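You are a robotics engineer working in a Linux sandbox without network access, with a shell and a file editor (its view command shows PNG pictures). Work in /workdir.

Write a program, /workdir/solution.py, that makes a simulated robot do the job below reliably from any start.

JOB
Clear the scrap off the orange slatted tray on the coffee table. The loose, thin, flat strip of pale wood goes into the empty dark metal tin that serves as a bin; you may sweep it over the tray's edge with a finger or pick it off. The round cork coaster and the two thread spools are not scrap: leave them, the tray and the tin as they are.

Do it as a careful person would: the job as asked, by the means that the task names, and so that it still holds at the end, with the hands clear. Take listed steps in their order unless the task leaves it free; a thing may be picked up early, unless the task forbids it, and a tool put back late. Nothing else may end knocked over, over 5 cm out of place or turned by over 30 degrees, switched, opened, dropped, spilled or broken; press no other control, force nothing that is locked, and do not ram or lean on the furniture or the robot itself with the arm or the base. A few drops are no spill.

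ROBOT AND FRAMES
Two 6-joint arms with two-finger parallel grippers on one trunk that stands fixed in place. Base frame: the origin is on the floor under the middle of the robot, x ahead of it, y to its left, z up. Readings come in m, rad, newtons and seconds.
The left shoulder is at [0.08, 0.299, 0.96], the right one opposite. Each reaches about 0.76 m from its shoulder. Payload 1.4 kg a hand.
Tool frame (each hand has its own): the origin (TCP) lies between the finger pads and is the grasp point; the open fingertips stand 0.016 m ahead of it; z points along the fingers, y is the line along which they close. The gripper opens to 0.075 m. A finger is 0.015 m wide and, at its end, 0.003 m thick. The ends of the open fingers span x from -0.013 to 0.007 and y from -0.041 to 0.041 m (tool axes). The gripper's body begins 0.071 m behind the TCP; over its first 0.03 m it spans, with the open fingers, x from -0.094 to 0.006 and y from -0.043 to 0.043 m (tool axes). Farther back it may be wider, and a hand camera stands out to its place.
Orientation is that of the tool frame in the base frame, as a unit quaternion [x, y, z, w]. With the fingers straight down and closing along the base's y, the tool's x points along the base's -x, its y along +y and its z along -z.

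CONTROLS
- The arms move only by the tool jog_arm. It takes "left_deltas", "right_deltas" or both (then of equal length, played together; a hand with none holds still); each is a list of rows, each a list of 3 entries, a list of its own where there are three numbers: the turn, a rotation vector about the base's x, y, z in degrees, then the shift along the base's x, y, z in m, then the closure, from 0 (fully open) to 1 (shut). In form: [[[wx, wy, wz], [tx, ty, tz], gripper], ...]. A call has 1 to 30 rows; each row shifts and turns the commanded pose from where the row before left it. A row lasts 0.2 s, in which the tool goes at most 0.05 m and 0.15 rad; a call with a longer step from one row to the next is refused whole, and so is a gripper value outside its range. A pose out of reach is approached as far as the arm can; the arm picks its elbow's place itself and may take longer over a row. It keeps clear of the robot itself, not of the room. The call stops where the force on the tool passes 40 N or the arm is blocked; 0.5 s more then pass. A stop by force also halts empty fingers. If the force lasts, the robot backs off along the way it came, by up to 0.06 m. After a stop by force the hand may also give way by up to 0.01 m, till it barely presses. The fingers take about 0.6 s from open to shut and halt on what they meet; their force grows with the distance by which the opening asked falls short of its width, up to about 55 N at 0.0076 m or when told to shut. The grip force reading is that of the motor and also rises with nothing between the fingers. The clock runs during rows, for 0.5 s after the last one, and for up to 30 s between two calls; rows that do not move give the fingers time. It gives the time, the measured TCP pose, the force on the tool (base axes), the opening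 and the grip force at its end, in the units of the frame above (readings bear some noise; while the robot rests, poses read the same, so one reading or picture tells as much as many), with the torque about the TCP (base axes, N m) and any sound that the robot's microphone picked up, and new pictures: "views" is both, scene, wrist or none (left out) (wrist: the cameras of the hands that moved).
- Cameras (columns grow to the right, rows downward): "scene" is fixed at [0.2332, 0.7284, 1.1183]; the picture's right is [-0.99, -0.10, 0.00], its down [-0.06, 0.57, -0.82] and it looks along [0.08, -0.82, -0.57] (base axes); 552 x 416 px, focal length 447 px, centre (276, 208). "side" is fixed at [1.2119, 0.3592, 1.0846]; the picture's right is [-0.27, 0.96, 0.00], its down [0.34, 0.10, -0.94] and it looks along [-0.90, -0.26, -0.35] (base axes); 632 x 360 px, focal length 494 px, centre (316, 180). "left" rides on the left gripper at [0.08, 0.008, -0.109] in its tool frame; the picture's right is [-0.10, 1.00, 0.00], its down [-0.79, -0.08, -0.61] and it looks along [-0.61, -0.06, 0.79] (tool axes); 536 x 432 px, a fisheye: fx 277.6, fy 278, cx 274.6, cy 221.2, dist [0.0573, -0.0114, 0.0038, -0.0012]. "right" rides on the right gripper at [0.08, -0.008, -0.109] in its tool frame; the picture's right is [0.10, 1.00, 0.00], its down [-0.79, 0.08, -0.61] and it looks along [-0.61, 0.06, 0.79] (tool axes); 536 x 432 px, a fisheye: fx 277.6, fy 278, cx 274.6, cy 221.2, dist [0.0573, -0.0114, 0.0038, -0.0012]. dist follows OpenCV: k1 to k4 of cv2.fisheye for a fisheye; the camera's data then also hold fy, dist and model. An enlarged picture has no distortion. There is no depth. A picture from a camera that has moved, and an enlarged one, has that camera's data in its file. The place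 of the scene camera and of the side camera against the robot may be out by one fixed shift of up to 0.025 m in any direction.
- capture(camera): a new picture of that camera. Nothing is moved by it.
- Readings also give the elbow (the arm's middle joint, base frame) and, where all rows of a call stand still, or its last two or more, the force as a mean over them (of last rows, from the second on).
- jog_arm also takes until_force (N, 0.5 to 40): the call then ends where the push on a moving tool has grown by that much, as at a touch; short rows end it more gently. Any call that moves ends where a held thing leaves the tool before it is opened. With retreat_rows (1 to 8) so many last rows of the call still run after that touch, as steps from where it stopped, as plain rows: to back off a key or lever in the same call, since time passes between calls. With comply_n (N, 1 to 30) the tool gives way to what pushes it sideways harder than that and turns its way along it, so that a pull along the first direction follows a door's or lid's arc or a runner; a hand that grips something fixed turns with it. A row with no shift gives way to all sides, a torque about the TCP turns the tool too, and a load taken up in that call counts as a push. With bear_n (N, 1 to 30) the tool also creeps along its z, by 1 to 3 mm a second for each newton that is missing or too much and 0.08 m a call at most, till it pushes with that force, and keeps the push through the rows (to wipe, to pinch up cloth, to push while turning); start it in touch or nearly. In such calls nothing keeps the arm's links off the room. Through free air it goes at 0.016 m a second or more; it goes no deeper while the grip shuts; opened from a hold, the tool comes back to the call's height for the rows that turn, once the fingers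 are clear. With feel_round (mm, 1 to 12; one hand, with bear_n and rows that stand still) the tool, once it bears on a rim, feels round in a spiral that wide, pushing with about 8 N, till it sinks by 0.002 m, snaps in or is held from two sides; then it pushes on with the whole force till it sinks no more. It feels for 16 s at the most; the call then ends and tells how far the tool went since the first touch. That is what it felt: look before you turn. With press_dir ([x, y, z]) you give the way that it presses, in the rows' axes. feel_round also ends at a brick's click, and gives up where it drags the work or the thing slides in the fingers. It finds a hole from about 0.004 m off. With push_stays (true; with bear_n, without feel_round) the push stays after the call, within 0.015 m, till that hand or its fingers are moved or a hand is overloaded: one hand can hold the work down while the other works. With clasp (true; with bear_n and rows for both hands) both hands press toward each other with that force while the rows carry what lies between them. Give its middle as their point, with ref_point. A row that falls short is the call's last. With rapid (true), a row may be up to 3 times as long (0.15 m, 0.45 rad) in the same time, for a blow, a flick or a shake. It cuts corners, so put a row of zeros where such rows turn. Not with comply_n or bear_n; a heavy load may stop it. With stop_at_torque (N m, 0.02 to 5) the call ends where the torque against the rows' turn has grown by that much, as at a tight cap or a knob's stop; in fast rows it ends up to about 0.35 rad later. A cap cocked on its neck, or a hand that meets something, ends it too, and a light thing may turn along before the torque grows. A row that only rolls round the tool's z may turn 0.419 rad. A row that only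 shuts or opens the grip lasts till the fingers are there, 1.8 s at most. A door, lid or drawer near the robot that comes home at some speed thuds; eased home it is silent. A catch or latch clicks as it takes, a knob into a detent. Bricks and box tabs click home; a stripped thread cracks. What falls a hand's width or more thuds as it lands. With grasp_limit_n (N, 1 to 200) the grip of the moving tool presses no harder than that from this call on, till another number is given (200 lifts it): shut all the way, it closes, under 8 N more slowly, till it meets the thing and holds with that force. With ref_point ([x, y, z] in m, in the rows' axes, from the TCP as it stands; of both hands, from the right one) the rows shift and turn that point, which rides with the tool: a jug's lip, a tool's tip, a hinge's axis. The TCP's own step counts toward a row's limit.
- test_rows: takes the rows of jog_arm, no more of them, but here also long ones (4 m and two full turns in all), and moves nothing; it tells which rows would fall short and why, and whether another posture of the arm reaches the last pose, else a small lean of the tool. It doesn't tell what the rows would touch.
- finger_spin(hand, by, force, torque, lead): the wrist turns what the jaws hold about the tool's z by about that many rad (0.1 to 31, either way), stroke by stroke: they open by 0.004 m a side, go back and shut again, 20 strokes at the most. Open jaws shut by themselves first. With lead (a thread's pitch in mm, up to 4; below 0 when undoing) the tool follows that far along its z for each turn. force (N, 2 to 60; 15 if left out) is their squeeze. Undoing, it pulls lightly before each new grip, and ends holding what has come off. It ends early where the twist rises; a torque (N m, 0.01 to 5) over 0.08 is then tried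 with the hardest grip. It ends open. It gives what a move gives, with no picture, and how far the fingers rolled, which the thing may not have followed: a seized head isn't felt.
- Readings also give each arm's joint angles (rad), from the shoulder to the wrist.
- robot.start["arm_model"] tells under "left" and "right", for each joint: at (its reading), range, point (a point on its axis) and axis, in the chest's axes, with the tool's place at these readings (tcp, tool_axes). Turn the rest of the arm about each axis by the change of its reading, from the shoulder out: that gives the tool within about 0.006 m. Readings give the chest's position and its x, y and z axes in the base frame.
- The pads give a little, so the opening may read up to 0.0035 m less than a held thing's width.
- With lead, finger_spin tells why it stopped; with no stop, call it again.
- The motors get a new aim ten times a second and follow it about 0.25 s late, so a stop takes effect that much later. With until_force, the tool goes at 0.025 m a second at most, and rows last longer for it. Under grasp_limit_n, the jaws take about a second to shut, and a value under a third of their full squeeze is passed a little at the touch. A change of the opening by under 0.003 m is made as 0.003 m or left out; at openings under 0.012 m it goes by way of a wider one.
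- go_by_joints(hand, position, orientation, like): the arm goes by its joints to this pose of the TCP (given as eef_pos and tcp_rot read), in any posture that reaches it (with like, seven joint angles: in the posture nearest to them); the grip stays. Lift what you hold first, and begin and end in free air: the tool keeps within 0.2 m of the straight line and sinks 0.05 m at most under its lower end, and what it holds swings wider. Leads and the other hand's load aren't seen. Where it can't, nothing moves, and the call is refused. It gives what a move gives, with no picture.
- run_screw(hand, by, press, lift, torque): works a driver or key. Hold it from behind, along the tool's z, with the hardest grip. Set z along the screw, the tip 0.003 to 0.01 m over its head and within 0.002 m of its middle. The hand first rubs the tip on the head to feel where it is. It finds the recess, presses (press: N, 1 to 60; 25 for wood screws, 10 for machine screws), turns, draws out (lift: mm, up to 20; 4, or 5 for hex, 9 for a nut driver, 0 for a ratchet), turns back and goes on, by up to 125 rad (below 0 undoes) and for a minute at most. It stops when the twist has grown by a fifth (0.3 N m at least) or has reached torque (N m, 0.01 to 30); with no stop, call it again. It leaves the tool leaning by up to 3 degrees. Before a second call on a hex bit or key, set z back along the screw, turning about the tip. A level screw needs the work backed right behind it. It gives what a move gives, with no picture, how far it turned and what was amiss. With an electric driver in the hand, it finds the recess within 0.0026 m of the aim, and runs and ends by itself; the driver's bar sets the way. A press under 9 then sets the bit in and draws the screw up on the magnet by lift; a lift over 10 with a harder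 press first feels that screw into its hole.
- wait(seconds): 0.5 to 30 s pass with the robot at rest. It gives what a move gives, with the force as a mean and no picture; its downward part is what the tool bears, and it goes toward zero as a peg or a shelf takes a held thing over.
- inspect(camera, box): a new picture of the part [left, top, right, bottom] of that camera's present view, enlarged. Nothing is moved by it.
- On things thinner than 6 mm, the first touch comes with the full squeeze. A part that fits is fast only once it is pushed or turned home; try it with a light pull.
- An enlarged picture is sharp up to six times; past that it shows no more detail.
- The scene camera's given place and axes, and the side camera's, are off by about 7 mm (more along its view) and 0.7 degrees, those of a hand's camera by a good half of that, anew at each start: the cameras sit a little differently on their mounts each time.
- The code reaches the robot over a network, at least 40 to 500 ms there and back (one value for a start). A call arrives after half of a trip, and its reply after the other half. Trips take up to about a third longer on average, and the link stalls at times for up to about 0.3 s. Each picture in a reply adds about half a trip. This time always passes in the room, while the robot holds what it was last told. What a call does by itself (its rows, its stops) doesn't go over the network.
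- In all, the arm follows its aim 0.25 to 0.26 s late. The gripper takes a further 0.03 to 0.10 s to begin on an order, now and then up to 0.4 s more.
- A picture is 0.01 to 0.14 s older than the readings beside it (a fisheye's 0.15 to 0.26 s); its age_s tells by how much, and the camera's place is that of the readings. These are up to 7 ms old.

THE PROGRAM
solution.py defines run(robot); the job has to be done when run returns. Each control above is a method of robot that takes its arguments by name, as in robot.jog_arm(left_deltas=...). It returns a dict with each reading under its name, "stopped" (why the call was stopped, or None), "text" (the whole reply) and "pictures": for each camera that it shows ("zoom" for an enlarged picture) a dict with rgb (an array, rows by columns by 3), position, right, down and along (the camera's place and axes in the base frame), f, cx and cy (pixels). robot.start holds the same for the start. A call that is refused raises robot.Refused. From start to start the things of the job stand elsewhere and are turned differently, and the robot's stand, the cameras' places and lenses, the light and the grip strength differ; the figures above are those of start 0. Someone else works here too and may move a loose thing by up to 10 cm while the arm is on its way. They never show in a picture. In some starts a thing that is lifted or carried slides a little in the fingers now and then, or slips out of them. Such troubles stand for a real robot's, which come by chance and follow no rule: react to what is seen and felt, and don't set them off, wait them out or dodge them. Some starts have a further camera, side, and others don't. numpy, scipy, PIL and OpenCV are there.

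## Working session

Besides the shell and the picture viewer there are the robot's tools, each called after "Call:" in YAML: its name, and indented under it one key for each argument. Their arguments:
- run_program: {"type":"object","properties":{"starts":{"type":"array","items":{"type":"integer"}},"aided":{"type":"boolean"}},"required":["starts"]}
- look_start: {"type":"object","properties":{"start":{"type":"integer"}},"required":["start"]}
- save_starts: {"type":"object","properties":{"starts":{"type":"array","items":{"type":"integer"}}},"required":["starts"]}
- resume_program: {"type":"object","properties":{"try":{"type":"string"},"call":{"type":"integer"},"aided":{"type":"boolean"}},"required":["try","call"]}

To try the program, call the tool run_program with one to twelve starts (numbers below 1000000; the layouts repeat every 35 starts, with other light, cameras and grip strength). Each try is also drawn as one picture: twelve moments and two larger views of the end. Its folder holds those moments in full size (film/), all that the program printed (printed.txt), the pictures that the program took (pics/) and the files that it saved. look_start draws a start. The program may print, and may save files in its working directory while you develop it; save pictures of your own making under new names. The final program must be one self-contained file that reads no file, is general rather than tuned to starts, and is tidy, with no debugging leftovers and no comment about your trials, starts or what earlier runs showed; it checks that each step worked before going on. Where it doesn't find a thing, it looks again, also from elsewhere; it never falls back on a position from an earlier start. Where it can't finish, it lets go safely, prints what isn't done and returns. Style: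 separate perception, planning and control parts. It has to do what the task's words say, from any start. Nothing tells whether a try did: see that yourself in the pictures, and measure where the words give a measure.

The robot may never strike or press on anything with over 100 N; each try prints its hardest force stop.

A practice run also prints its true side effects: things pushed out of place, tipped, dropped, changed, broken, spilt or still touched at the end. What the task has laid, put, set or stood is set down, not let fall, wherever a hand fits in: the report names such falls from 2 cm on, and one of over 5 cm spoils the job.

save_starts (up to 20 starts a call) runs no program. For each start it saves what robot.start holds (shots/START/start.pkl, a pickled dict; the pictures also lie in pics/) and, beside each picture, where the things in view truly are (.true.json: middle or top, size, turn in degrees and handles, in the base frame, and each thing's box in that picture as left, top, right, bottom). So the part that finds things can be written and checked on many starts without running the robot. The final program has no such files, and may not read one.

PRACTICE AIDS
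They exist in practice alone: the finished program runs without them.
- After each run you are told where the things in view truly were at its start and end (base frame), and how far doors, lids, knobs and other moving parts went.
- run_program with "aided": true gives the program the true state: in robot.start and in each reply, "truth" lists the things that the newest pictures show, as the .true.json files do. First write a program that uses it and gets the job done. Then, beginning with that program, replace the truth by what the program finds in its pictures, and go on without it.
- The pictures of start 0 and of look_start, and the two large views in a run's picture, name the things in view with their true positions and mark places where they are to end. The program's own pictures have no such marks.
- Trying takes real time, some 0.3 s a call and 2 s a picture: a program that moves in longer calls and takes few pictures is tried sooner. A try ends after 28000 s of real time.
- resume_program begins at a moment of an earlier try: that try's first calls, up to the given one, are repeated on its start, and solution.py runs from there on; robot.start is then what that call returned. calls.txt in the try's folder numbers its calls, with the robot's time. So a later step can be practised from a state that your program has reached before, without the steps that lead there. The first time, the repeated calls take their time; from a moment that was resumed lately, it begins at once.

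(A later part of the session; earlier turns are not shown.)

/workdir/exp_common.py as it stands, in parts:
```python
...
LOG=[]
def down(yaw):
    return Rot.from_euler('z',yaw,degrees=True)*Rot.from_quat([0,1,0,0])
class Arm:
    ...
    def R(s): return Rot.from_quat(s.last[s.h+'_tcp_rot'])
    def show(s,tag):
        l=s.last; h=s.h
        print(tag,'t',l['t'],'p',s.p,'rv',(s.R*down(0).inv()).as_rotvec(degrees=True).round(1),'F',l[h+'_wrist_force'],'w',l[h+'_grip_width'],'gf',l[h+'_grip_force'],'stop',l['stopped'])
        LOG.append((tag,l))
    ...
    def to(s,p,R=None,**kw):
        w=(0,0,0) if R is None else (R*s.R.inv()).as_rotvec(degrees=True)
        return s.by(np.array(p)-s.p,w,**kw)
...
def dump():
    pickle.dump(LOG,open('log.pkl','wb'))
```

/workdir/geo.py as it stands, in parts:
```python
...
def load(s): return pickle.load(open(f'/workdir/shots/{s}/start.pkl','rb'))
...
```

Call:
run_program:
  starts: [1,2,3,4,5,6,8,10,14,15,17,33]
  aided: true

```text
start 1: the program ran to its end; ended at 28 s after 15 calls; force stops 0; side effects: none; picture: runs/004_start1/film.png
truly, at the start (base frame, m): plant label middle [0.338, -0.107, 0.675], turned 86.0 degrees; loaf tin middle [0.366, 0.144, 0.515], turned 94.0 degrees; thread spool middle [0.432, -0.15, 0.703], turned 90.0 degrees; cork coaster middle [0.395, -0.142, 0.677], turned 90.0 degrees; thread spool middle [0.27, -0.16, 0.696], turned 90.0 degrees; slatted sofa arm tray middle [0.35, -0.14, 0.577], turned -180.0 degrees
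truly, at the end (base frame, m): plant label middle [0.338, -0.107, 0.675], turned 86.0 degrees; loaf tin middle [0.366, 0.144, 0.515], turned 94.0 degrees; cork coaster middle [0.395, -0.142, 0.677], turned 90.0 degrees; thread spool middle [0.432, -0.15, 0.703], turned 90.0 degrees; slatted sofa arm tray middle [0.35, -0.14, 0.577], turned -180.0 degrees; thread spool middle [0.27, -0.16, 0.696], turned 90.0 degrees; coffee table middle [0.35, -0.055, 0.242], turned 87.0 degrees
start t 0.0 p [0.3478 0.1908 0.8152] rv [ 0.3 -0.3  0. ] F [-1.0, 0.1, 0.6] w 0.0749 gf 0.0 stop None
park t 2.7 p [ 0.2961 -0.4166  0.9397] rv [0.2 1.1 0. ] F [-1.4, 1.9, -1.1] w 0.0749 gf 0.0 stop None
surveyA t 6.6 p [0.3795 0.1803 0.916 ] rv [ -0.3   0.9 -89.3] F [1.5, -0.4, -0.4] w 0.0749 gf 0.1 stop None
surveyB t 9.2 p [ 0.3966 -0.0248  0.9097] rv [ -0.1  -1.5 -90.8] F [-7.5, 7.0, -1.8] w 0.0749 gf 0.0 stop None
hi t 11.6 p [ 0.3426 -0.0779  0.8194] rv [  0.   -0.5 -94. ] F [0.3, 0.4, 1.3] w 0.0749 gf 0.2 stop None
mid t 13.7 p [ 0.3414 -0.0784  0.7504] rv [  0.1  -0.3 -94. ] F [0.1, 0.5, 1.7] w 0.0749 gf 0.1 stop None
low t 16.1 p [ 0.3404 -0.0769  0.7193] rv [  0.    0.4 -93.9] F [-1.8, 2.4, 2.1] w 0.041 gf 0.0 stop None
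lift t 18.1 p [ 0.3354 -0.0695  0.7422] rv [  0.4   2.6 -94. ] F [2.1, -0.6, -2.5] w 0.0179 gf 0.1 stop None
yaw -86.0 j1 27.012665347938544
overtin t 21.1 p [0.3619 0.1743 0.7655] rv [  0.   -0.4 -85.8] F [3.5, -2.3, -1.1] w 0.0179 gf 0.1 stop None
{'stopped': None, 'text': 'every row is in reach', 'every row is in reach': '', 'pictures': {}}
{'stopped': None, 'text': 'left hand would fall short: row 2 (row 2: joint 6 at its end (1 is at the shoulder); short by 0.269 m and 0.035 rad; no clear posture reaches the last pose from here; it does with the tool turned by [-0.262, -0.017, 0.0] rad about the base axes)', 'left hand would fall short': 'row 2 (row 2: joint 6 at its end (1 is at the shoulder); short by 0.269 m and 0.035 rad; no clear posture reaches the last pose from here; it does with the tool turned by [-0.262, -0.017, 0.0] rad about the base axes)', 'pictures': {}}
overtin2 t 24.1 p [0.3671 0.1767 0.6677] rv [  0.3  -1.  -85.8] F [-2.3, -0.1, 1.5] w 0.0179 gf 0.0 stop None
overtin3 t 26.1 p [0.3628 0.1799 0.6002] rv [ -0.1   0.1 -86.1] F [-3.4, 0.2, 3.9] w 0.0179 gf 0.1 stop None
up t 28.2 p [0.3608 0.1806 0.7453] rv [ -0.1   0.3 -86.4] F [3.7, -1.6, -1.9] w 0.0179 gf 0.1 stop None

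start 2: the program ran to its end; ended at 21 s after 15 calls; force stops 0; side effects: none; picture: runs/004_start2/film.png
truly, at the start (base frame, m): plant label middle [0.438, -0.157, 0.675], turned 86.0 degrees; loaf tin middle [0.494, 0.076, 0.515], turned -154.0 degrees; thread spool middle [0.37, -0.21, 0.696], turned 90.0 degrees; thread spool middle [0.532, -0.2, 0.703], turned 90.0 degrees; cork coaster middle [0.495, -0.192, 0.677], turned 90.0 degrees; slatted sofa arm tray middle [0.45, -0.19, 0.577], turned -180.0 degrees
truly, at the end (base frame, m): plant label middle [0.438, -0.157, 0.675], turned 86.0 degrees; loaf tin middle [0.435, 0.099, 0.515], turned -154.0 degrees; cork coaster middle [0.495, -0.192, 0.677], turned 90.0 degrees; thread spool middle [0.532, -0.2, 0.703], turned 90.0 degrees; slatted sofa arm tray middle [0.45, -0.19, 0.577], turned -180.0 degrees; thread spool middle [0.37, -0.21, 0.696], turned 90.0 degrees; coffee table middle [0.45, -0.105, 0.242], turned 87.0 degrees
start t 0.0 p [0.382  0.1028 0.8739] rv [ 0.1 -0.5 -0.2] F [0.3, -0.4, -0.5] w 0.075 gf 0.0 stop None
park t 2.4 p [ 0.2979 -0.4189  0.9354] rv [ 0.3  0.8 -0.2] F [3.7, -0.1, -0.3] w 0.075 gf 0.0 stop None
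surveyA t 6.0 p [0.3794 0.1769 0.9159] rv [ -0.4   0.3 -89.7] F [3.2, -1.2, -0.1] w 0.075 gf 0.0 stop None
surveyB t 8.1 p [ 0.3983 -0.0211  0.9077] rv [ -0.1  -1.1 -90.3] F [-9.1, 9.5, -2.9] w 0.075 gf 0.1 stop None
hi t 8.9 p [ 0.4024 -0.0282  0.9012] rv [ -0.1  -2.  -90.5] F [2.2, -0.8, -0.2] w 0.075 gf 0.0 stop None
mid t 9.9 p [ 0.4055 -0.0412  0.878 ] rv [ -0.1  -2.2 -91.1] F [-3.9, 5.5, -1.1] w 0.075 gf 0.2 stop None
low t 10.8 p [ 0.4096 -0.05    0.8633] rv [ -0.1  -3.1 -91.3] F [-5.1, 5.6, -0.1] w 0.041 gf 0.1 stop None
lift t 11.7 p [ 0.4081 -0.0486  0.8632] rv [  0.   -2.6 -91.3] F [3.3, -2.4, 0.3] w 0.018 gf 0.0 stop None
yaw 26.000000000000014 j1 27.2995722113328
overtin t 16.0 p [0.4538 0.0649 0.7599] rv [-0.1  1.3 25.1] F [3.5, -2.6, -1.8] w 0.018 gf 0.0 stop None
{'stopped': None, 'text': 'left hand would fall short: row 4 (row 4: joint 2 at its end (1 is at the shoulder); short by 0.012 m and 0.0 rad; no clear posture reaches the last pose from here; it does with the tool turned by [-0.087, -0.244, 0.0] rad about the base axes)', 'left hand would fall short': 'row 4 (row 4: joint 2 at its end (1 is at the shoulder); short by 0.012 m and 0.0 rad; no clear posture reaches the last pose from here; it does with the tool turned by [-0.087, -0.244, 0.0] rad about the base axes)', 'pictures': {}}
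{'stopped': None, 'text': 'left hand would fall short: row 1, 2 (row 1: joint 6 at its end (1 is at the shoulder); short by 0.042 m and 1.937 rad; no clear posture reaches the last pose from here)', 'left hand would fall short': 'row 1, 2 (row 1: joint 6 at its end (1 is at the shoulder); short by 0.042 m and 1.937 rad; no clear posture reaches the last pose from here)', 'pictures': {}}
overtin2 t 17.9 p [0.4662 0.0591 0.6712] rv [-0.9 -0.5 26.1] F [-5.6, 2.1, 2.5] w 0.018 gf 0.1 stop None
overtin3 t 19.5 p [0.4618 0.0597 0.5996] rv [-0.3 -0.1 26.3] F [-5.1, 2.8, 3.0] w 0.018 gf 0.1 stop None
up t 21.1 p [0.4604 0.0622 0.7369] rv [ 0.1  0.6 26.5] F [0.5, 0.8, -0.5] w 0.018 gf 0.1 stop None

start 3: the program ran to its end; ended at 23 s after 15 calls; force stops 0; side effects: none; picture: runs/004_start3/film.png
truly, at the start (base frame, m): plant label middle [0.338, -0.107, 0.675], turned 86.0 degrees; loaf tin middle [0.221, 0.095, 0.515], turned 3.0 degrees; thread spool middle [0.432, -0.15, 0.703], turned 90.0 degrees; cork coaster middle [0.395, -0.142, 0.677], turned 90.0 degrees; thread spool middle [0.27, -0.16, 0.696], turned 90.0 degrees; slatted sofa arm tray middle [0.35, -0.14, 0.577], turned -180.0 degrees; coffee table middle [0.35, -0.055, 0.242], turned 87.0 degrees
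truly, at the end (base frame, m): plant label middle [0.338, -0.107, 0.675], turned 86.0 degrees; loaf tin middle [0.221, 0.095, 0.515], turned 3.0 degrees; thread spool middle [0.27, -0.16, 0.696], turned 90.0 degrees; thread spool middle [0.432, -0.15, 0.703], turned 90.0 degrees; cork coaster middle [0.395, -0.142, 0.677], turned 90.0 degrees; slatted sofa arm tray middle [0.35, -0.14, 0.577], turned -180.0 degrees
start t 0.0 p [0.4325 0.1883 0.8342] rv [ 0.1  0.  -0.1] F [0.1, 1.0, -0.1] w 0.075 gf 0.1 stop None
park t 2.4 p [ 0.2956 -0.4158  0.9383] rv [-0.3  0.1 -0.1] F [-0.2, 0.2, -3.0] w 0.075 gf 0.1 stop None
surveyA t 6.1 p [0.3816 0.1786 0.9171] rv [ -0.1   0.3 -89.5] F [4.2, -1.2, 1.0] w 0.075 gf 0.0 stop None
surveyB t 8.3 p [ 0.3953 -0.0192  0.9123] rv [ -0.1  -0.6 -90.6] F [-7.3, 8.7, -2.9] w 0.075 gf 0.1 stop None
hi t 10.4 p [ 0.3429 -0.0781  0.8149] rv [ -0.4  -0.9 -93.8] F [0.5, -0.2, 1.5] w 0.075 gf 0.1 stop None
mid t 12.2 p [ 0.3403 -0.0796  0.7509] rv [  0.    0.1 -93.9] F [0.4, 0.6, 1.5] w 0.075 gf 0.1 stop None
low t 14.0 p [ 0.3383 -0.0796  0.7199] rv [  0.3  -0.1 -94. ] F [0.4, 1.0, 2.1] w 0.041 gf 0.1 stop None
lift t 15.4 p [ 0.3338 -0.0704  0.7427] rv [  0.6   2.6 -93.8] F [-0.9, 0.5, -2.1] w 0.0181 gf 0.0 stop None
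yaw 3.000000000000007 j1 51.855118980100535
overtin t 19.3 p [0.188  0.0901 0.7675] rv [ 1.3 -0.5  2.1] F [1.2, -2.6, -2.4] w 0.0181 gf 0.2 stop None
{'stopped': None, 'text': "left hand would fall short: row 1, 2, 3, 4 (row 1: the arm would meet the robot's body; short by 0.056 m and 0.0 rad; another posture of the arm reaches the last pose)", 'left hand would fall short': "row 1, 2, 3, 4 (row 1: the arm would meet the robot's body; short by 0.056 m and 0.0 rad; another posture of the arm reaches the last pose)", 'pictures': {}}
{'stopped': None, 'text': 'left hand would fall short: row 1, 2 (row 1: joint 6 at its end (1 is at the shoulder); short by 0.042 m and 1.92 rad; no clear posture reaches the last pose from here; it does with the tool turned by [0.192, -0.175, 0.0] rad about the base axes)', 'left hand would fall short': 'row 1, 2 (row 1: joint 6 at its end (1 is at the shoulder); short by 0.042 m and 1.92 rad; no clear posture reaches the last pose from here; it does with the tool turned by [0.192, -0.175, 0.0] rad about the base axes)', 'pictures': {}}
overtin2 t 20.6 p [0.1901 0.0869 0.7592] rv [ 0.5 -1.1  2.2] F [1.1, -0.5, 2.4] w 0.0181 gf 0.0 stop None
overtin3 t 21.6 p [0.1901 0.0869 0.7592] rv [ 0.5 -1.1  2.2] F [0.0, -0.1, 1.3] w 0.0181 gf 0.1 stop None
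up t 23.3 p [0.1844 0.0902 0.9023] rv [ 1.5 -0.3  2.7] F [-0.5, 3.2, -3.2] w 0.0181 gf 0.0 stop None

start 4: the program ran to its end; ended at 24 s after 15 calls; force stops 0; side effects: none; picture: runs/004_start4/film.png
truly, at the start (base frame, m): plant label middle [0.388, -0.107, 0.675], turned 86.0 degrees; loaf tin middle [0.349, 0.155, 0.515], turned -52.0 degrees; thread spool middle [0.32, -0.16, 0.696], turned 90.0 degrees; thread spool middle [0.482, -0.15, 0.703], turned 90.0 degrees; cork coaster middle [0.445, -0.142, 0.677], turned 90.0 degrees; slatted sofa arm tray middle [0.4, -0.14, 0.577], turned -180.0 degrees
truly, at the end (base frame, m): plant label middle [0.388, -0.107, 0.675], turned 86.0 degrees; loaf tin middle [0.349, 0.155, 0.515], turned -52.0 degrees; thread spool middle [0.32, -0.16, 0.696], turned 90.0 degrees; cork coaster middle [0.445, -0.142, 0.677], turned 90.0 degrees; slatted sofa arm tray middle [0.4, -0.14, 0.577], turned -180.0 degrees; thread spool middle [0.482, -0.15, 0.703], turned 90.0 degrees; coffee table middle [0.4, -0.055, 0.242], turned 87.0 degrees
start t 0.0 p [0.3923 0.2469 0.9026] rv [ 0.3 -0.5  0. ] F [-0.2, 0.3, -0.1] w 0.0751 gf 0.1 stop None
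park t 2.6 p [ 0.2983 -0.4193  0.9361] rv [-0.1  0.7 -0.1] F [-2.1, 1.8, -1.9] w 0.0751 gf 0.1 stop None
surveyA t 6.3 p [0.3807 0.1791 0.9165] rv [ -0.3   0.5 -89.7] F [3.7, -1.1, -0.8] w 0.0751 gf 0.1 stop None
surveyB t 8.6 p [ 0.3986 -0.0296  0.905 ] rv [ -0.3  -2.8 -90.3] F [-9.1, 11.3, -3.5] w 0.0751 gf 0.1 stop None
hi t 10.1 p [ 0.3975 -0.0713  0.8359] rv [  0.1  -3.  -93.1] F [-3.9, 5.2, 0.7] w 0.0751 gf 0.0 stop None
mid t 11.9 p [ 0.384  -0.0648  0.7542] rv [  0.4   3.7 -93.8] F [-2.0, 3.7, 1.8] w 0.0751 gf 0.0 stop None
low t 13.7 p [ 0.3903 -0.0792  0.722 ] rv [  0.   -0.1 -94. ] F [-3.0, 4.4, 2.0] w 0.041 gf 0.1 stop None
lift t 15.3 p [ 0.3882 -0.0756  0.7534] rv [  0.    0.8 -94.1] F [-2.8, 4.3, 1.5] w 0.0181 gf 0.2 stop None
yaw -52.0 j1 26.644298401112298
overtin t 18.3 p [0.3226 0.1805 0.7591] rv [  0.1   0.4 -52.6] F [4.9, -3.0, -3.4] w 0.0181 gf 0.1 stop None
{'stopped': None, 'text': 'every row is in reach', 'every row is in reach': '', 'pictures': {}}
{'stopped': None, 'text': 'left hand would fall short: row 1, 2 (row 1: joint 6 at its end (1 is at the shoulder); short by 0.014 m and 0.559 rad; no clear posture reaches the last pose from here)', 'left hand would fall short': 'row 1, 2 (row 1: joint 6 at its end (1 is at the shoulder); short by 0.014 m and 0.559 rad; no clear posture reaches the last pose from here)', 'pictures': {}}
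overtin2 t 20.6 p [0.3292 0.1821 0.6653] rv [  0.1  -0.5 -51.7] F [-2.4, 0.8, 1.5] w 0.0181 gf 0.1 stop None
overtin3 t 22.4 p [0.3279 0.1826 0.5993] rv [  0.1  -0.2 -51.6] F [-2.4, 0.1, 2.6] w 0.0181 gf 0.1 stop None
up t 24.2 p [0.3294 0.1841 0.7429] rv [  0.1   0.  -51.7] F [1.6, -1.1, -3.2] w 0.0181 gf 0.0 stop None

start 5: the program ran to its end; ended at 25 s after 15 calls; force stops 0; side effects: none; picture: runs/004_start5/film.png
truly, at the start (base frame, m): plant label middle [0.388, -0.107, 0.675], turned 86.0 degrees; loaf tin middle [0.29, 0.147, 0.515], turned -112.0 degrees; thread spool middle [0.32, -0.16, 0.696], turned 90.0 degrees; thread spool middle [0.482, -0.15, 0.703], turned 90.0 degrees; cork coaster middle [0.445, -0.142, 0.677], turned 90.0 degrees; slatted sofa arm tray middle [0.4, -0.14, 0.577], turned -180.0 degrees
truly, at the end (base frame, m): plant label middle [0.388, -0.107, 0.675], turned 86.0 degrees; loaf tin middle [0.29, 0.147, 0.515], turned -112.0 degrees; thread spool middle [0.32, -0.16, 0.696], turned 90.0 degrees; cork coaster middle [0.445, -0.142, 0.677], turned 90.0 degrees; slatted sofa arm tray middle [0.4, -0.14, 0.577], turned -180.0 degrees; thread spool middle [0.482, -0.15, 0.703], turned 90.0 degrees; coffee table middle [0.4, -0.055, 0.242], turned 87.0 degrees
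start t 0.0 p [0.3796 0.2014 0.8506] rv [ 0.3 -0.5 -0.1] F [-0.3, 0.2, -0.2] w 0.0749 gf 0.0 stop None
park t 3.0 p [ 0.3006 -0.4196  0.9375] rv [0.3 0.2 0.1] F [-1.8, 2.3, -3.0] w 0.0749 gf 0.0 stop None
surveyA t 6.8 p [0.3816 0.1789 0.9166] rv [  0.1   0.1 -89.5] F [3.8, -2.0, 0.2] w 0.0749 gf 0.0 stop None
surveyB t 9.2 p [ 0.3988 -0.0265  0.9072] rv [ -0.1  -2.4 -90.6] F [4.9, -3.8, 1.8] w 0.0749 gf 0.0 stop None
hi t 10.8 p [ 0.394  -0.0718  0.8284] rv [ -0.3  -1.9 -93.4] F [-1.8, 2.7, 0.4] w 0.0749 gf 0.1 stop None
mid t 12.6 p [ 0.3827 -0.0692  0.7533] rv [  0.1   2.8 -93.8] F [-4.4, 5.9, 1.5] w 0.0749 gf 0.0 stop None
low t 14.5 p [ 0.3865 -0.0738  0.7109] rv [  0.    1.3 -93.8] F [4.6, -6.4, -1.4] w 0.0409 gf 0.1 stop None
lift t 16.0 p [ 0.3864 -0.0736  0.7463] rv [  0.    1.5 -93.8] F [3.1, -2.8, -2.1] w 0.0178 gf 0.0 stop None
yaw -112.0 j1 33.63254166226414
overtin t 18.9 p [0.3033 0.1753 0.7687] rv [   0.1   -0.4 -111.8] F [2.2, -2.3, -1.0] w 0.0178 gf 0.1 stop None
{'stopped': None, 'text': 'every row is in reach', 'every row is in reach': '', 'pictures': {}}
{'stopped': None, 'text': 'every row is in reach', 'every row is in reach': '', 'pictures': {}}
overtin2 t 21.4 p [0.3045 0.1799 0.6632] rv [   0.3   -0.7 -112.2] F [-1.5, 2.2, 1.9] w 0.0178 gf 0.1 stop None
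overtin3 t 23.2 p [0.3042 0.1788 0.5996] rv [  -0.1   -0.3 -112.2] F [-1.1, 0.1, 2.2] w 0.0178 gf 0.0 stop None
up t 25.0 p [0.3034 0.1809 0.7449] rv [  -0.4    0.3 -112.2] F [1.1, -1.2, -3.5] w 0.0178 gf 0.2 stop None

start 6: the program ran to its end; ended at 23 s after 15 calls; force stops 0; side effects: none; picture: runs/004_start6/film.png
truly, at the start (base frame, m): plant label middle [0.338, -0.107, 0.675], turned 86.0 degrees; loaf tin middle [0.293, 0.147, 0.515], turned 150.0 degrees; thread spool middle [0.432, -0.15, 0.703], turned 90.0 degrees; cork coaster middle [0.395, -0.142, 0.677], turned 90.0 degrees; thread spool middle [0.27, -0.16, 0.696], turned 90.0 degrees; slatted sofa arm tray middle [0.35, -0.14, 0.577], turned -180.0 degrees; coffee table middle [0.35, -0.055, 0.242], turned 87.0 degrees
truly, at the end (base frame, m): plant label middle [0.338, -0.107, 0.675], turned 86.0 degrees; loaf tin middle [0.293, 0.147, 0.515], turned 150.0 degrees; thread spool middle [0.27, -0.16, 0.696], turned 90.0 degrees; cork coaster middle [0.395, -0.142, 0.677], turned 90.0 degrees; slatted sofa arm tray middle [0.35, -0.14, 0.577], turned -180.0 degrees; thread spool middle [0.432, -0.15, 0.703], turned 90.0 degrees; coffee table middle [0.35, -0.055, 0.242], turned 87.0 degrees
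start t 0.0 p [0.4429 0.2552 0.8323] rv [ 0.3 -0.5  0. ] F [-0.8, 0.2, 1.6] w 0.075 gf 0.1 stop None
park t 3.0 p [ 0.2987 -0.4195  0.9388] rv [ 0.   0.  -0.1] F [-2.5, 2.4, -2.1] w 0.075 gf 0.1 stop None
surveyA t 6.6 p [0.3827 0.1791 0.9165] rv [ -0.1   0.4 -89.6] F [3.4, -1.0, -0.1] w 0.075 gf 0.1 stop None
surveyB t 8.8 p [ 0.4001 -0.0303  0.9041] rv [ -0.5  -3.2 -90.1] F [4.2, -3.3, 0.8] w 0.075 gf 0.1 stop None
hi t 10.6 p [ 0.3347 -0.0715  0.8223] rv [  0.4   1.5 -94.1] F [0.8, 0.2, 2.0] w 0.075 gf 0.0 stop None
mid t 12.2 p [ 0.3403 -0.0791  0.7511] rv [  0.1   0.1 -94. ] F [-0.2, -0.9, 1.1] w 0.075 gf 0.1 stop None
low t 13.8 p [ 0.34   -0.0776  0.7195] rv [  0.1   0.3 -94. ] F [-0.5, 0.4, 1.1] w 0.041 gf 0.0 stop None
lift t 14.9 p [ 0.3374 -0.0714  0.7438] rv [  0.3   1.5 -93.9] F [1.1, -2.3, -1.4] w 0.018 gf 0.0 stop None
yaw -30.00000000000002 j1 33.29099889813599
overtin t 17.9 p [0.2632 0.1626 0.7668] rv [  0.5   0.3 -30.5] F [2.6, -3.0, -1.8] w 0.018 gf 0.1 stop None
{'stopped': None, 'text': 'every row is in reach', 'every row is in reach': '', 'pictures': {}}
{'stopped': None, 'text': 'left hand would fall short: row 1, 2 (row 1: joint 6 at its end (1 is at the shoulder); short by 0.022 m and 0.995 rad; no clear posture reaches the last pose from here)', 'left hand would fall short': 'row 1, 2 (row 1: joint 6 at its end (1 is at the shoulder); short by 0.022 m and 0.995 rad; no clear posture reaches the last pose from here)', 'pictures': {}}
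overtin2 t 19.8 p [0.2634 0.1648 0.6635] rv [  0.1  -0.8 -29.7] F [-1.2, 0.9, 1.7] w 0.018 gf 0.2 stop None
overtin3 t 21.4 p [0.2633 0.1646 0.6008] rv [  0.1  -0.2 -30.1] F [-1.6, -0.8, 3.2] w 0.018 gf 0.1 stop None
up t 23.1 p [0.263  0.1661 0.7452] rv [  0.2   0.2 -30.3] F [2.5, -0.5, -2.8] w 0.018 gf 0.0 stop None

start 8: the program ran to its end; ended at 30 s after 15 calls; force stops 0; side effects: none; picture: runs/004_start8/film.png
truly, at the start (base frame, m): plant label middle [0.338, -0.107, 0.675], turned 86.0 degrees; loaf tin middle [0.458, 0.132, 0.515], turned 8.0 degrees; thread spool middle [0.432, -0.15, 0.703], turned 90.0 degrees; cork coaster middle [0.395, -0.142, 0.677], turned 90.0 degrees; thread spool middle [0.27, -0.16, 0.696], turned 90.0 degrees; slatted sofa arm tray middle [0.35, -0.14, 0.577], turned -180.0 degrees; coffee table middle [0.35, -0.055, 0.242], turned 87.0 degrees
truly, at the end (base frame, m): plant label middle [0.338, -0.107, 0.675], turned 86.0 degrees; loaf tin middle [0.458, 0.132, 0.515], turned 8.0 degrees; cork coaster middle [0.395, -0.142, 0.677], turned 90.0 degrees; thread spool middle [0.432, -0.15, 0.703], turned 90.0 degrees; slatted sofa arm tray middle [0.35, -0.14, 0.577], turned -180.0 degrees; thread spool middle [0.27, -0.16, 0.696], turned 90.0 degrees; coffee table middle [0.35, -0.055, 0.242], turned 87.0 degrees
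start t 0.0 p [0.372  0.1359 0.8523] rv [ 0.  -0.6 -0.1] F [0.0, -0.1, -0.1] w 0.075 gf 0.1 stop None
park t 3.0 p [ 0.299  -0.4204  0.9373] rv [0.1 0.7 0. ] F [-1.1, 0.1, -3.1] w 0.075 gf 0.1 stop None
surveyA t 6.9 p [0.3826 0.1791 0.9173] rv [ -0.1   0.1 -89.4] F [3.9, -1.0, 0.0] w 0.075 gf 0.1 stop None
surveyB t 9.5 p [ 0.3985 -0.0271  0.9064] rv [ -0.3  -2.5 -90.6] F [-7.8, 10.1, -3.9] w 0.075 gf 0.0 stop None
hi t 11.8 p [ 0.3352 -0.0744  0.8216] rv [  0.    1.4 -93.8] F [-1.0, 1.8, 1.6] w 0.075 gf 0.1 stop None
mid t 13.9 p [ 0.3388 -0.0788  0.7446] rv [  0.1   0.4 -93.9] F [0.0, -0.9, 0.1] w 0.075 gf 0.0 stop None
low t 16.2 p [ 0.3402 -0.08    0.7244] rv [ -0.1  -0.4 -93.8] F [-0.1, -0.2, 1.0] w 0.041 gf 0.1 stop None
lift t 18.2 p [ 0.337  -0.073   0.7478] rv [  0.3   1.4 -94.2] F [1.2, -2.1, -2.9] w 0.018 gf 0.1 stop None
yaw 8.0 j1 22.88512129141641
overtin t 22.6 p [0.4257 0.1233 0.7641] rv [1.  0.1 7.7] F [4.0, -3.5, -0.9] w 0.018 gf 0.2 stop None
{'stopped': None, 'text': 'every row is in reach', 'every row is in reach': '', 'pictures': {}}
{'stopped': None, 'text': 'left hand would fall short: row 1, 2 (row 1: joint 6 at its end (1 is at the shoulder); short by 0.033 m and 1.536 rad; no clear posture reaches the last pose from here)', 'left hand would fall short': 'row 1, 2 (row 1: joint 6 at its end (1 is at the shoulder); short by 0.033 m and 1.536 rad; no clear posture reaches the last pose from here)', 'pictures': {}}
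overtin2 t 25.6 p [0.4236 0.1276 0.6683] rv [ 0.2 -0.7  8.4] F [-2.9, 0.8, 2.0] w 0.018 gf 0.0 stop None
overtin3 t 27.7 p [0.4278 0.1262 0.6009] rv [ 0.  -0.6  8.1] F [-3.2, 1.0, 2.9] w 0.018 gf 0.0 stop None
up t 29.8 p [0.4246 0.1282 0.7411] rv [0.  0.1 8.1] F [-1.3, 0.3, -0.1] w 0.018 gf 0.0 stop None

start 10: the program ran to its end; ended at 22 s after 15 calls; force stops 0; side effects: none; picture: runs/004_start10/film.png
truly, at the start (base frame, m): plant label middle [0.438, -0.157, 0.675], turned 86.0 degrees; loaf tin middle [0.533, 0.067, 0.515], turned -180.0 degrees; thread spool middle [0.37, -0.21, 0.696], turned 90.0 degrees; cork coaster middle [0.495, -0.192, 0.677], turned 90.0 degrees; thread spool middle [0.532, -0.2, 0.703], turned 90.0 degrees; slatted sofa arm tray middle [0.45, -0.19, 0.577], turned -180.0 degrees
truly, at the end (base frame, m): plant label middle [0.438, -0.157, 0.675], turned 86.0 degrees; loaf tin middle [0.533, 0.067, 0.515], turned -180.0 degrees; cork coaster middle [0.495, -0.192, 0.677], turned 90.0 degrees; thread spool middle [0.532, -0.2, 0.703], turned 90.0 degrees; thread spool middle [0.37, -0.21, 0.696], turned 90.0 degrees; slatted sofa arm tray middle [0.45, -0.19, 0.577], turned -180.0 degrees; coffee table middle [0.45, -0.105, 0.242], turned 87.0 degrees
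start t 0.0 p [0.4031 0.1291 0.8703] rv [ 0.2 -0.5 -0.1] F [1.4, 0.8, 0.0] w 0.075 gf 0.1 stop None
park t 2.2 p [ 0.2999 -0.4197  0.9399] rv [-0.1 -0.2 -0.2] F [-2.9, 2.7, -0.9] w 0.075 gf 0.0 stop None
surveyA t 5.9 p [0.3818 0.1785 0.9159] rv [ -0.1   0.4 -89.2] F [3.7, -0.7, 0.0] w 0.075 gf 0.1 stop None
surveyB t 8.0 p [ 0.395  -0.0231  0.9093] rv [ -0.3  -1.4 -91. ] F [-8.9, 9.2, -4.0] w 0.075 gf 0.0 stop None
hi t 8.9 p [ 0.398  -0.0295  0.9006] rv [ -0.3  -1.4 -91. ] F [5.6, -6.3, 1.1] w 0.075 gf 0.1 stop None
mid t 10.1 p [ 0.405  -0.0422  0.8796] rv [ -0.3  -2.3 -91.1] F [-4.0, 5.5, -0.3] w 0.075 gf 0.1 stop None
low t 11.8 p [ 0.405  -0.0467  0.8665] rv [ -0.3  -1.9 -91.5] F [-3.1, 3.7, -0.3] w 0.041 gf 0.2 stop None
lift t 13.4 p [ 0.4027 -0.0436  0.8618] rv [ -0.1  -0.6 -91.5] F [3.2, -2.5, -0.4] w 0.018 gf 0.0 stop None
yaw 3.552713678800501e-15 j1 26.224876669858357
overtin t 17.3 p [0.4954 0.0631 0.7747] rv [ 0.3 -0.6 -0.6] F [0.4, 0.7, 1.0] w 0.018 gf 0.0 stop None
{'stopped': None, 'text': "left hand would fall short: row 2, 3, 4 (row 2: the arm can't take that pose from this posture; short by 0.024 m and 0.0 rad; no clear posture reaches the last pose from here; it does with the tool turned by [0.0, -0.524, 0.0] rad about the base axes)", 'left hand would fall short': "row 2, 3, 4 (row 2: the arm can't take that pose from this posture; short by 0.024 m and 0.0 rad; no clear posture reaches the last pose from here; it does with the tool turned by [0.0, -0.524, 0.0] rad about the base axes)", 'pictures': {}}
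{'stopped': None, 'text': 'left hand would fall short: row 1, 2 (row 1: joint 6 at its end (1 is at the shoulder); short by 0.032 m and 1.466 rad; no clear posture reaches the last pose from here)', 'left hand would fall short': 'row 1, 2 (row 1: joint 6 at its end (1 is at the shoulder); short by 0.032 m and 1.466 rad; no clear posture reaches the last pose from here)', 'pictures': {}}
overtin2 t 19.1 p [0.4932 0.0691 0.675 ] rv [ 0.8  0.7 -0.1] F [0.4, -0.3, 1.9] w 0.018 gf 0.0 stop None
overtin3 t 20.1 p [0.4995 0.0664 0.6627] rv [-0.1 -0.9  0.1] F [-0.9, -0.5, 1.5] w 0.018 gf 0.1 stop None
up t 21.8 p [0.4885 0.0703 0.7949] rv [0.9 1.  0. ] F [-0.9, 1.0, -1.3] w 0.018 gf 0.0 stop None

start 14: the program ran to its end; ended at 29 s after 15 calls; force stops 0; side effects: none; picture: runs/004_start14/film.png
truly, at the start (base frame, m): plant label middle [0.338, -0.107, 0.675], turned 86.0 degrees; loaf tin middle [0.241, 0.123, 0.515], turned 10.0 degrees; thread spool middle [0.432, -0.15, 0.703], turned 90.0 degrees; cork coaster middle [0.395, -0.142, 0.677], turned 90.0 degrees; thread spool middle [0.27, -0.16, 0.696], turned 90.0 degrees; slatted sofa arm tray middle [0.35, -0.14, 0.577], turned -180.0 degrees; coffee table middle [0.35, -0.055, 0.242], turned 87.0 degrees
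truly, at the end (base frame, m): plant label middle [0.338, -0.107, 0.675], turned 86.0 degrees; loaf tin middle [0.241, 0.123, 0.515], turned 10.0 degrees; thread spool middle [0.27, -0.16, 0.696], turned 90.0 degrees; thread spool middle [0.432, -0.15, 0.703], turned 90.0 degrees; cork coaster middle [0.395, -0.142, 0.677], turned 90.0 degrees; slatted sofa arm tray middle [0.35, -0.14, 0.577], turned -180.0 degrees
start t 0.0 p [0.3633 0.1593 0.8865] rv [ 0.  -0.8  0. ] F [0.6, 0.6, -0.4] w 0.075 gf 0.1 stop None
park t 3.0 p [ 0.2979 -0.4198  0.937 ] rv [ 0.2  0.5 -0.2] F [1.1, -0.2, -1.3] w 0.075 gf 0.0 stop None
surveyA t 6.9 p [0.382  0.1802 0.9167] rv [ -0.3   0.5 -89.4] F [2.3, -1.7, 0.2] w 0.075 gf 0.1 stop None
surveyB t 9.6 p [ 0.4099 -0.0381  0.9068] rv [ -0.3  -6.5 -90.6] F [-2.1, 2.6, -2.4] w 0.075 gf 0.0 stop None
hi t 12.2 p [ 0.3281 -0.0642  0.8216] rv [  0.5   5.3 -93.7] F [-0.2, 0.6, 1.1] w 0.075 gf 0.1 stop None
mid t 14.4 p [ 0.3395 -0.0785  0.7488] rv [ -0.3  -0.1 -94. ] F [0.1, -1.4, 1.4] w 0.075 gf 0.1 stop None
low t 16.7 p [ 0.3379 -0.0757  0.7174] rv [  0.1   0.5 -94. ] F [-2.9, 4.3, 0.9] w 0.041 gf 0.1 stop None
lift t 18.8 p [ 0.3351 -0.07    0.742 ] rv [  0.4   2.3 -94. ] F [0.1, 0.3, -2.5] w 0.0181 gf 0.0 stop None
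yaw 10.0 j1 44.35985033047646
overtin t 23.1 p [0.2082 0.1127 0.7695] rv [ 1.4 -0.3  9.3] F [3.1, -2.4, -2.1] w 0.0181 gf 0.0 stop None
{'stopped': None, 'text': "left hand would fall short: row 1, 2, 3, 4 (row 1: the arm would meet the robot's body; short by 0.055 m and 0.0 rad; another posture of the arm reaches the last pose)", 'left hand would fall short': "row 1, 2, 3, 4 (row 1: the arm would meet the robot's body; short by 0.055 m and 0.0 rad; another posture of the arm reaches the last pose)", 'pictures': {}}
{'stopped': None, 'text': 'left hand would fall short: row 1, 2 (row 1: joint 6 at its end (1 is at the shoulder); short by 0.041 m and 1.902 rad; no clear posture reaches the last pose from here; it does with the tool turned by [0.209, -0.157, 0.0] rad about the base axes)', 'left hand would fall short': 'row 1, 2 (row 1: joint 6 at its end (1 is at the shoulder); short by 0.041 m and 1.902 rad; no clear posture reaches the last pose from here; it does with the tool turned by [0.209, -0.157, 0.0] rad about the base axes)', 'pictures': {}}
overtin2 t 25.2 p [0.2101 0.1105 0.7582] rv [ 0.5 -1.1  9.5] F [-0.5, -0.2, 1.6] w 0.0181 gf 0.3 stop None
overtin3 t 26.5 p [0.2101 0.1106 0.7582] rv [ 0.5 -1.   9.5] F [0.2, -0.5, 0.8] w 0.0181 gf 0.1 stop None
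up t 28.6 p [0.2071 0.1158 0.9017] rv [ 1.5 -0.3  9.8] F [1.2, 0.2, -2.9] w 0.0181 gf 0.0 stop None

start 15: the program ran to its end; ended at 22 s after 15 calls; force stops 0; side effects: none; picture: runs/004_start15/film.png
truly, at the start (base frame, m): plant label middle [0.388, -0.107, 0.675], turned 86.0 degrees; loaf tin middle [0.26, 0.17, 0.515], turned 174.0 degrees; thread spool middle [0.32, -0.16, 0.696], turned 90.0 degrees; cork coaster middle [0.445, -0.142, 0.677], turned 90.0 degrees; thread spool middle [0.482, -0.15, 0.703], turned 90.0 degrees; slatted sofa arm tray middle [0.4, -0.14, 0.577], turned -180.0 degrees; coffee table middle [0.4, -0.055, 0.242], turned 87.0 degrees
truly, at the end (base frame, m): plant label middle [0.388, -0.107, 0.675], turned 86.0 degrees; loaf tin middle [0.26, 0.17, 0.515], turned 174.0 degrees; thread spool middle [0.32, -0.16, 0.696], turned 90.0 degrees; thread spool middle [0.482, -0.15, 0.703], turned 90.0 degrees; cork coaster middle [0.445, -0.142, 0.677], turned 90.0 degrees
start t 0.0 p [0.4205 0.2718 0.8341] rv [ 0.3 -0.5 -0.6] F [0.2, -0.4, 0.2] w 0.075 gf 0.0 stop None
park t 3.0 p [ 0.2949 -0.4206  0.9382] rv [0.  0.8 0. ] F [-0.7, 0.6, -2.4] w 0.075 gf 0.1 stop None
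surveyA t 6.6 p [0.3815 0.1796 0.9173] rv [  0.1  -0.1 -89.6] F [2.1, -1.9, -0.4] w 0.075 gf 0.0 stop None
surveyB t 8.9 p [ 0.3987 -0.021   0.9106] rv [ -0.4  -1.8 -90.3] F [-6.3, 6.8, -1.8] w 0.075 gf 0.1 stop None
hi t 10.3 p [ 0.3867 -0.0696  0.8189] rv [ -0.1   0.1 -93.7] F [-3.1, 6.0, 0.5] w 0.075 gf 0.1 stop None
mid t 12.0 p [ 0.3906 -0.0767  0.7571] rv [ -0.1   0.1 -93.9] F [0.0, 0.6, 1.6] w 0.075 gf 0.0 stop None
low t 13.6 p [ 0.3907 -0.0767  0.7184] rv [  0.3   0.5 -93.8] F [-3.3, 4.6, 2.9] w 0.041 gf 0.1 stop None
lift t 14.8 p [ 0.3849 -0.07    0.7408] rv [  0.4   3.  -93.8] F [1.0, -0.5, -2.1] w 0.018 gf 0.0 stop None
yaw -6.0 j1 33.02386755579664
overtin t 18.4 p [0.2294 0.167  0.7683] rv [ 1.4 -0.5 -6.8] F [2.8, -1.4, -1.1] w 0.018 gf 0.0 stop None
{'stopped': None, 'text': "left hand would fall short: row 1, 2, 3, 4 (row 1: the arm would meet the robot's body; short by 0.056 m and 0.0 rad; another posture of the arm reaches the last pose)", 'left hand would fall short': "row 1, 2, 3, 4 (row 1: the arm would meet the robot's body; short by 0.056 m and 0.0 rad; another posture of the arm reaches the last pose)", 'pictures': {}}
{'stopped': None, 'text': 'left hand would fall short: row 1, 2 (row 1: joint 6 at its end (1 is at the shoulder); short by 0.031 m and 1.396 rad; no clear posture reaches the last pose from here)', 'left hand would fall short': 'row 1, 2 (row 1: joint 6 at its end (1 is at the shoulder); short by 0.031 m and 1.396 rad; no clear posture reaches the last pose from here)', 'pictures': {}}
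overtin2 t 19.4 p [0.2323 0.1648 0.7584] rv [ 0.8 -1.5 -6.7] F [-0.3, -0.4, 2.8] w 0.018 gf 0.2 stop None
overtin3 t 20.3 p [0.2322 0.1648 0.7584] rv [ 0.8 -1.5 -6.7] F [-0.1, -0.7, 1.5] w 0.018 gf 0.1 stop None
up t 22.0 p [0.2262 0.1726 0.9018] rv [ 1.5 -0.1 -6.7] F [-0.4, -1.3, -3.5] w 0.018 gf 0.1 stop None

start 17: the program ran to its end; ended at 23 s after 15 calls; force stops 0; side effects: none; picture: runs/004_start17/film.png
truly, at the start (base frame, m): plant label middle [0.438, -0.107, 0.675], turned 86.0 degrees; loaf tin middle [0.488, 0.193, 0.515], turned 2.0 degrees; thread spool middle [0.37, -0.16, 0.696], turned 90.0 degrees; cork coaster middle [0.495, -0.142, 0.677], turned 90.0 degrees; thread spool middle [0.532, -0.15, 0.703], turned 90.0 degrees; slatted sofa arm tray middle [0.45, -0.14, 0.577], turned -180.0 degrees; coffee table middle [0.45, -0.055, 0.242], turned 87.0 degrees
truly, at the end (base frame, m): plant label middle [0.438, -0.107, 0.675], turned 86.0 degrees; loaf tin middle [0.438, 0.163, 0.515], turned 2.0 degrees; cork coaster middle [0.495, -0.142, 0.677], turned 90.0 degrees; thread spool middle [0.532, -0.15, 0.703], turned 90.0 degrees; thread spool middle [0.37, -0.16, 0.696], turned 90.0 degrees; slatted sofa arm tray middle [0.45, -0.14, 0.577], turned -180.0 degrees; coffee table middle [0.45, -0.055, 0.242], turned 87.0 degrees
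start t 0.0 p [0.422  0.2753 0.8854] rv [ 0.5 -0.3 -0.5] F [0.3, -0.1, 0.5] w 0.0751 gf 0.0 stop None
park t 3.0 p [ 0.2983 -0.4202  0.9371] rv [ 0.2  0.6 -0.1] F [-4.1, 2.2, -1.9] w 0.0751 gf 0.0 stop None
surveyA t 6.5 p [0.3824 0.1796 0.9178] rv [ -0.1   0.4 -89.4] F [4.1, -1.9, 1.2] w 0.0751 gf 0.1 stop None
surveyB t 8.8 p [ 0.3967 -0.025   0.9082] rv [  0.   -1.5 -91. ] F [0.6, 0.6, 0.2] w 0.0751 gf 0.1 stop None
hi t 9.8 p [ 0.4059 -0.0363  0.8908] rv [ -0.1  -2.8 -90.8] F [-7.5, 9.1, -0.8] w 0.0751 gf 0.0 stop None
mid t 10.8 p [ 0.411  -0.0424  0.851 ] rv [  0.1  -0.9 -91.6] F [-4.4, 4.4, -0.2] w 0.0751 gf 0.1 stop None
low t 12.5 p [ 0.4174 -0.0493  0.8292] rv [  0.   -1.7 -91.8] F [-1.0, -0.3, 1.7] w 0.0411 gf 0.1 stop None
lift t 14.0 p [ 0.4139 -0.0454  0.8271] rv [  0.1  -0.1 -91.9] F [-0.5, 0.8, -1.2] w 0.0181 gf 0.0 stop None
yaw 2.0000000000000053 j1 14.036243467926477
overtin t 17.8 p [0.4494 0.1911 0.7625] rv [0.6 0.6 1. ] F [0.8, 0.7, -1.1] w 0.0181 gf 0.0 stop None
{'stopped': None, 'text': 'every row is in reach', 'every row is in reach': '', 'pictures': {}}
{'stopped': None, 'text': 'left hand would fall short: row 1, 2 (row 1: joint 6 at its end (1 is at the shoulder); short by 0.028 m and 1.274 rad; no clear posture reaches the last pose from here)', 'left hand would fall short': 'row 1, 2 (row 1: joint 6 at its end (1 is at the shoulder); short by 0.028 m and 1.274 rad; no clear posture reaches the last pose from here)', 'pictures': {}}
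overtin2 t 19.8 p [0.4557 0.1902 0.6679] rv [ 0.  -1.   1.8] F [-2.6, 0.7, 0.6] w 0.0181 gf 0.0 stop None
overtin3 t 21.4 p [0.454  0.1928 0.6012] rv [-0.1 -0.1  2.3] F [-4.8, 1.0, 3.3] w 0.0181 gf 0.0 stop None
up t 23.1 p [0.4503 0.1932 0.74  ] rv [0.2 1.  2.2] F [2.5, -0.2, -2.1] w 0.0181 gf 0.2 stop None

start 33: the program ran to its end; ended at 24 s after 15 calls; force stops 0; side effects: none; picture: runs/004_start33/film.png
truly, at the start (base frame, m): plant label middle [0.438, -0.057, 0.675], turned 86.0 degrees; loaf tin middle [0.432, 0.177, 0.515], turned 5.0 degrees; thread spool middle [0.37, -0.11, 0.696], turned 90.0 degrees; cork coaster middle [0.495, -0.092, 0.677], turned 90.0 degrees; thread spool middle [0.532, -0.1, 0.703], turned 90.0 degrees
truly, at the end (base frame, m): plant label middle [0.438, -0.057, 0.675], turned 86.0 degrees; loaf tin middle [0.432, 0.177, 0.515], turned 5.0 degrees; thread spool middle [0.37, -0.11, 0.696], turned 90.0 degrees; cork coaster middle [0.495, -0.092, 0.677], turned 90.0 degrees; slatted sofa arm tray middle [0.45, -0.09, 0.577], turned -180.0 degrees; thread spool middle [0.532, -0.1, 0.703], turned 90.0 degrees; coffee table middle [0.45, -0.005, 0.242], turned 87.0 degrees
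start t 0.0 p [0.4425 0.3244 0.8256] rv [ 0.5 -0.5 -0.5] F [0.6, -1.4, -0.5] w 0.075 gf 0.1 stop None
park t 1.4 p [ 0.3007 -0.4215  0.9405] rv [-0.6  0.  -0.1] F [3.5, -1.8, 1.1] w 0.075 gf 0.2 stop None
surveyA t 5.1 p [0.3812 0.1798 0.9175] rv [ -0.1   0.1 -89.6] F [2.9, -1.8, -0.1] w 0.075 gf 0.1 stop None
surveyB t 7.4 p [ 0.4018 -0.0319  0.9031] rv [ -0.4  -3.6 -90.5] F [-5.7, 6.8, -3.9] w 0.075 gf 0.0 stop None
hi t 9.3 p [ 0.4397 -0.0269  0.8228] rv [  0.6  -1.  -93.8] F [-0.3, -0.1, 0.5] w 0.075 gf 0.0 stop None
mid t 11.0 p [ 0.4338 -0.0209  0.7487] rv [  0.3   3.6 -93.8] F [-3.4, 3.5, 0.8] w 0.075 gf 0.1 stop None
low t 12.8 p [ 0.4376 -0.0219  0.7094] rv [ -0.3   1.5 -94.1] F [5.2, -4.2, -3.1] w 0.0409 gf 0.1 stop None
lift t 14.1 p [ 0.4369 -0.0218  0.7454] rv [ -0.4   1.7 -94.1] F [0.8, -0.8, -2.3] w 0.018 gf 0.1 stop None
yaw 5.0000000000000036 j1 18.296218393034405
overtin t 18.2 p [0.3965 0.1697 0.7664] rv [1.  0.2 4.5] F [3.6, -1.1, -2.2] w 0.018 gf 0.1 stop None
{'stopped': None, 'text': 'every row is in reach', 'every row is in reach': '', 'pictures': {}}
{'stopped': None, 'text': 'left hand would fall short: row 1, 2 (row 1: joint 6 at its end (1 is at the shoulder); short by 0.03 m and 1.396 rad; no clear posture reaches the last pose from here)', 'left hand would fall short': 'row 1, 2 (row 1: joint 6 at its end (1 is at the shoulder); short by 0.03 m and 1.396 rad; no clear posture reaches the last pose from here)', 'pictures': {}}
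overtin2 t 20.5 p [0.399  0.1762 0.666 ] rv [ 0.  -0.7  5.4] F [-2.4, 0.9, 2.6] w 0.018 gf 0.1 stop None
overtin3 t 22.2 p [0.4001 0.1747 0.6019] rv [ 0.  -0.3  5.4] F [-2.7, 0.5, 3.1] w 0.018 gf 0.1 stop None
up t 23.9 p [0.3984 0.1748 0.7419] rv [0.1 0.  5.3] F [5.3, -1.0, -2.9] w 0.018 gf 0.2 stop None
```

```bash
cd /workdir; python3 -c "
from geo import *
np.set_printoptions(precision=3,suppress=True)
for s in range(12):
    p=load(s)['pictures']['side']; print(s,p['position'],p['along'],p['f'])
"
sed -i 's/^        print(tag,/        if VERB: print(tag,/; s/^LOG=\[\]/LOG=[]; VERB=False/' exp_common.py
cat > e3.py <<'E'
def run(robot):
    try: go(robot)
    finally: dump()
def proj(p,X):
    c=np.stack([p['right'],p['down'],p['along']])@(X-p['position']); return p['cx']+p['f']*c[0]/c[2],p['cy']+p['f']*c[1]/c[2],p['f']/c[2]
def go(robot):
    L=Arm(robot,'left'); R=Arm(robot,'right')
    R.to([0.30,-0.42,0.99],tag='park'); L.last=R.last
    cam=robot.start['pictures']['side']
    for name,yaw,g in[('a',0,0.76),('b',-90,0.76),('c',-90,0.0),('d',-90,0.45)]:
        L.to([0.36,0.2,0.74],down(yaw),g=g,still=2,tag=name)
        L.to([0.36,0.2,0.74],down(yaw),g=g,still=2,tag=name)
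        for k,(c,r) in enumerate([(L.p+L.R.apply([-0.03,0,-0.11]),0.16),(L.p+L.R.apply([-0.02,0,-0.02]),0.05)]):
            u,v,s=proj(cam,c); r*=s
            z=robot.inspect(camera='side',box=[int(u-r),int(max(0,v-r)),int(u+r),int(v+r)]); z['pose']=(L.p,L.R.as_quat()); LOG.append(('zoom%s%d'%(name,k),z))
E
cat exp_common.py e3.py > solution.py
```

```text
0 [1.212 0.359 1.085] [-0.9   -0.255 -0.354] 494.5
1 [0.159 0.744 0.855] [ 0.13  -0.963 -0.235] 452.8
2 [0.141 0.596 0.981] [ 0.309 -0.863 -0.4  ] 419.6
3 [0.857 0.322 0.824] [-0.853 -0.503 -0.141] 494.5
4 [0.232 1.111 0.88 ] [ 0.069 -0.983 -0.172] 494.5
5 [0.934 0.106 0.884] [-0.965 -0.113 -0.237] 471.2
6 [1.172 0.457 1.078] [-0.857 -0.383 -0.347] 494.5
7 [0.887 0.196 0.997] [-0.852 -0.315 -0.418] 462.2
8 [0.24  0.743 0.888] [ 0.127 -0.959 -0.254] 481.1
9 [0.727 0.545 0.835] [-0.718 -0.677 -0.161] 490.9
10 [0.683 0.616 0.829] [-0.343 -0.922 -0.178] 486.9
11 [0.94  0.55  0.903] [-0.781 -0.572 -0.25 ] 494.5
```

Call:
run_program:
  starts: [4]

```text
start 4: the program ran to its end; ended at 18 s after 17 calls; force stops 0; side effects: none; picture: runs/005_start4/film.png
truly, at the start (base frame, m): plant label middle [0.388, -0.107, 0.675], turned 86.0 degrees; loaf tin middle [0.349, 0.155, 0.515], turned -52.0 degrees; thread spool middle [0.32, -0.16, 0.696], turned 90.0 degrees; thread spool middle [0.482, -0.15, 0.703], turned 90.0 degrees; cork coaster middle [0.445, -0.142, 0.677], turned 90.0 degrees; slatted sofa arm tray middle [0.4, -0.14, 0.577], turned -180.0 degrees
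truly, at the end (base frame, m): plant label middle [0.388, -0.107, 0.675], turned 86.0 degrees; loaf tin middle [0.349, 0.155, 0.515], turned -52.0 degrees; cork coaster middle [0.445, -0.142, 0.677], turned 90.0 degrees; thread spool middle [0.32, -0.16, 0.696], turned 90.0 degrees; slatted sofa arm tray middle [0.4, -0.14, 0.577], turned -180.0 degrees; thread spool middle [0.482, -0.15, 0.703], turned 90.0 degrees; coffee table middle [0.4, -0.055, 0.242], turned 87.0 degrees
```

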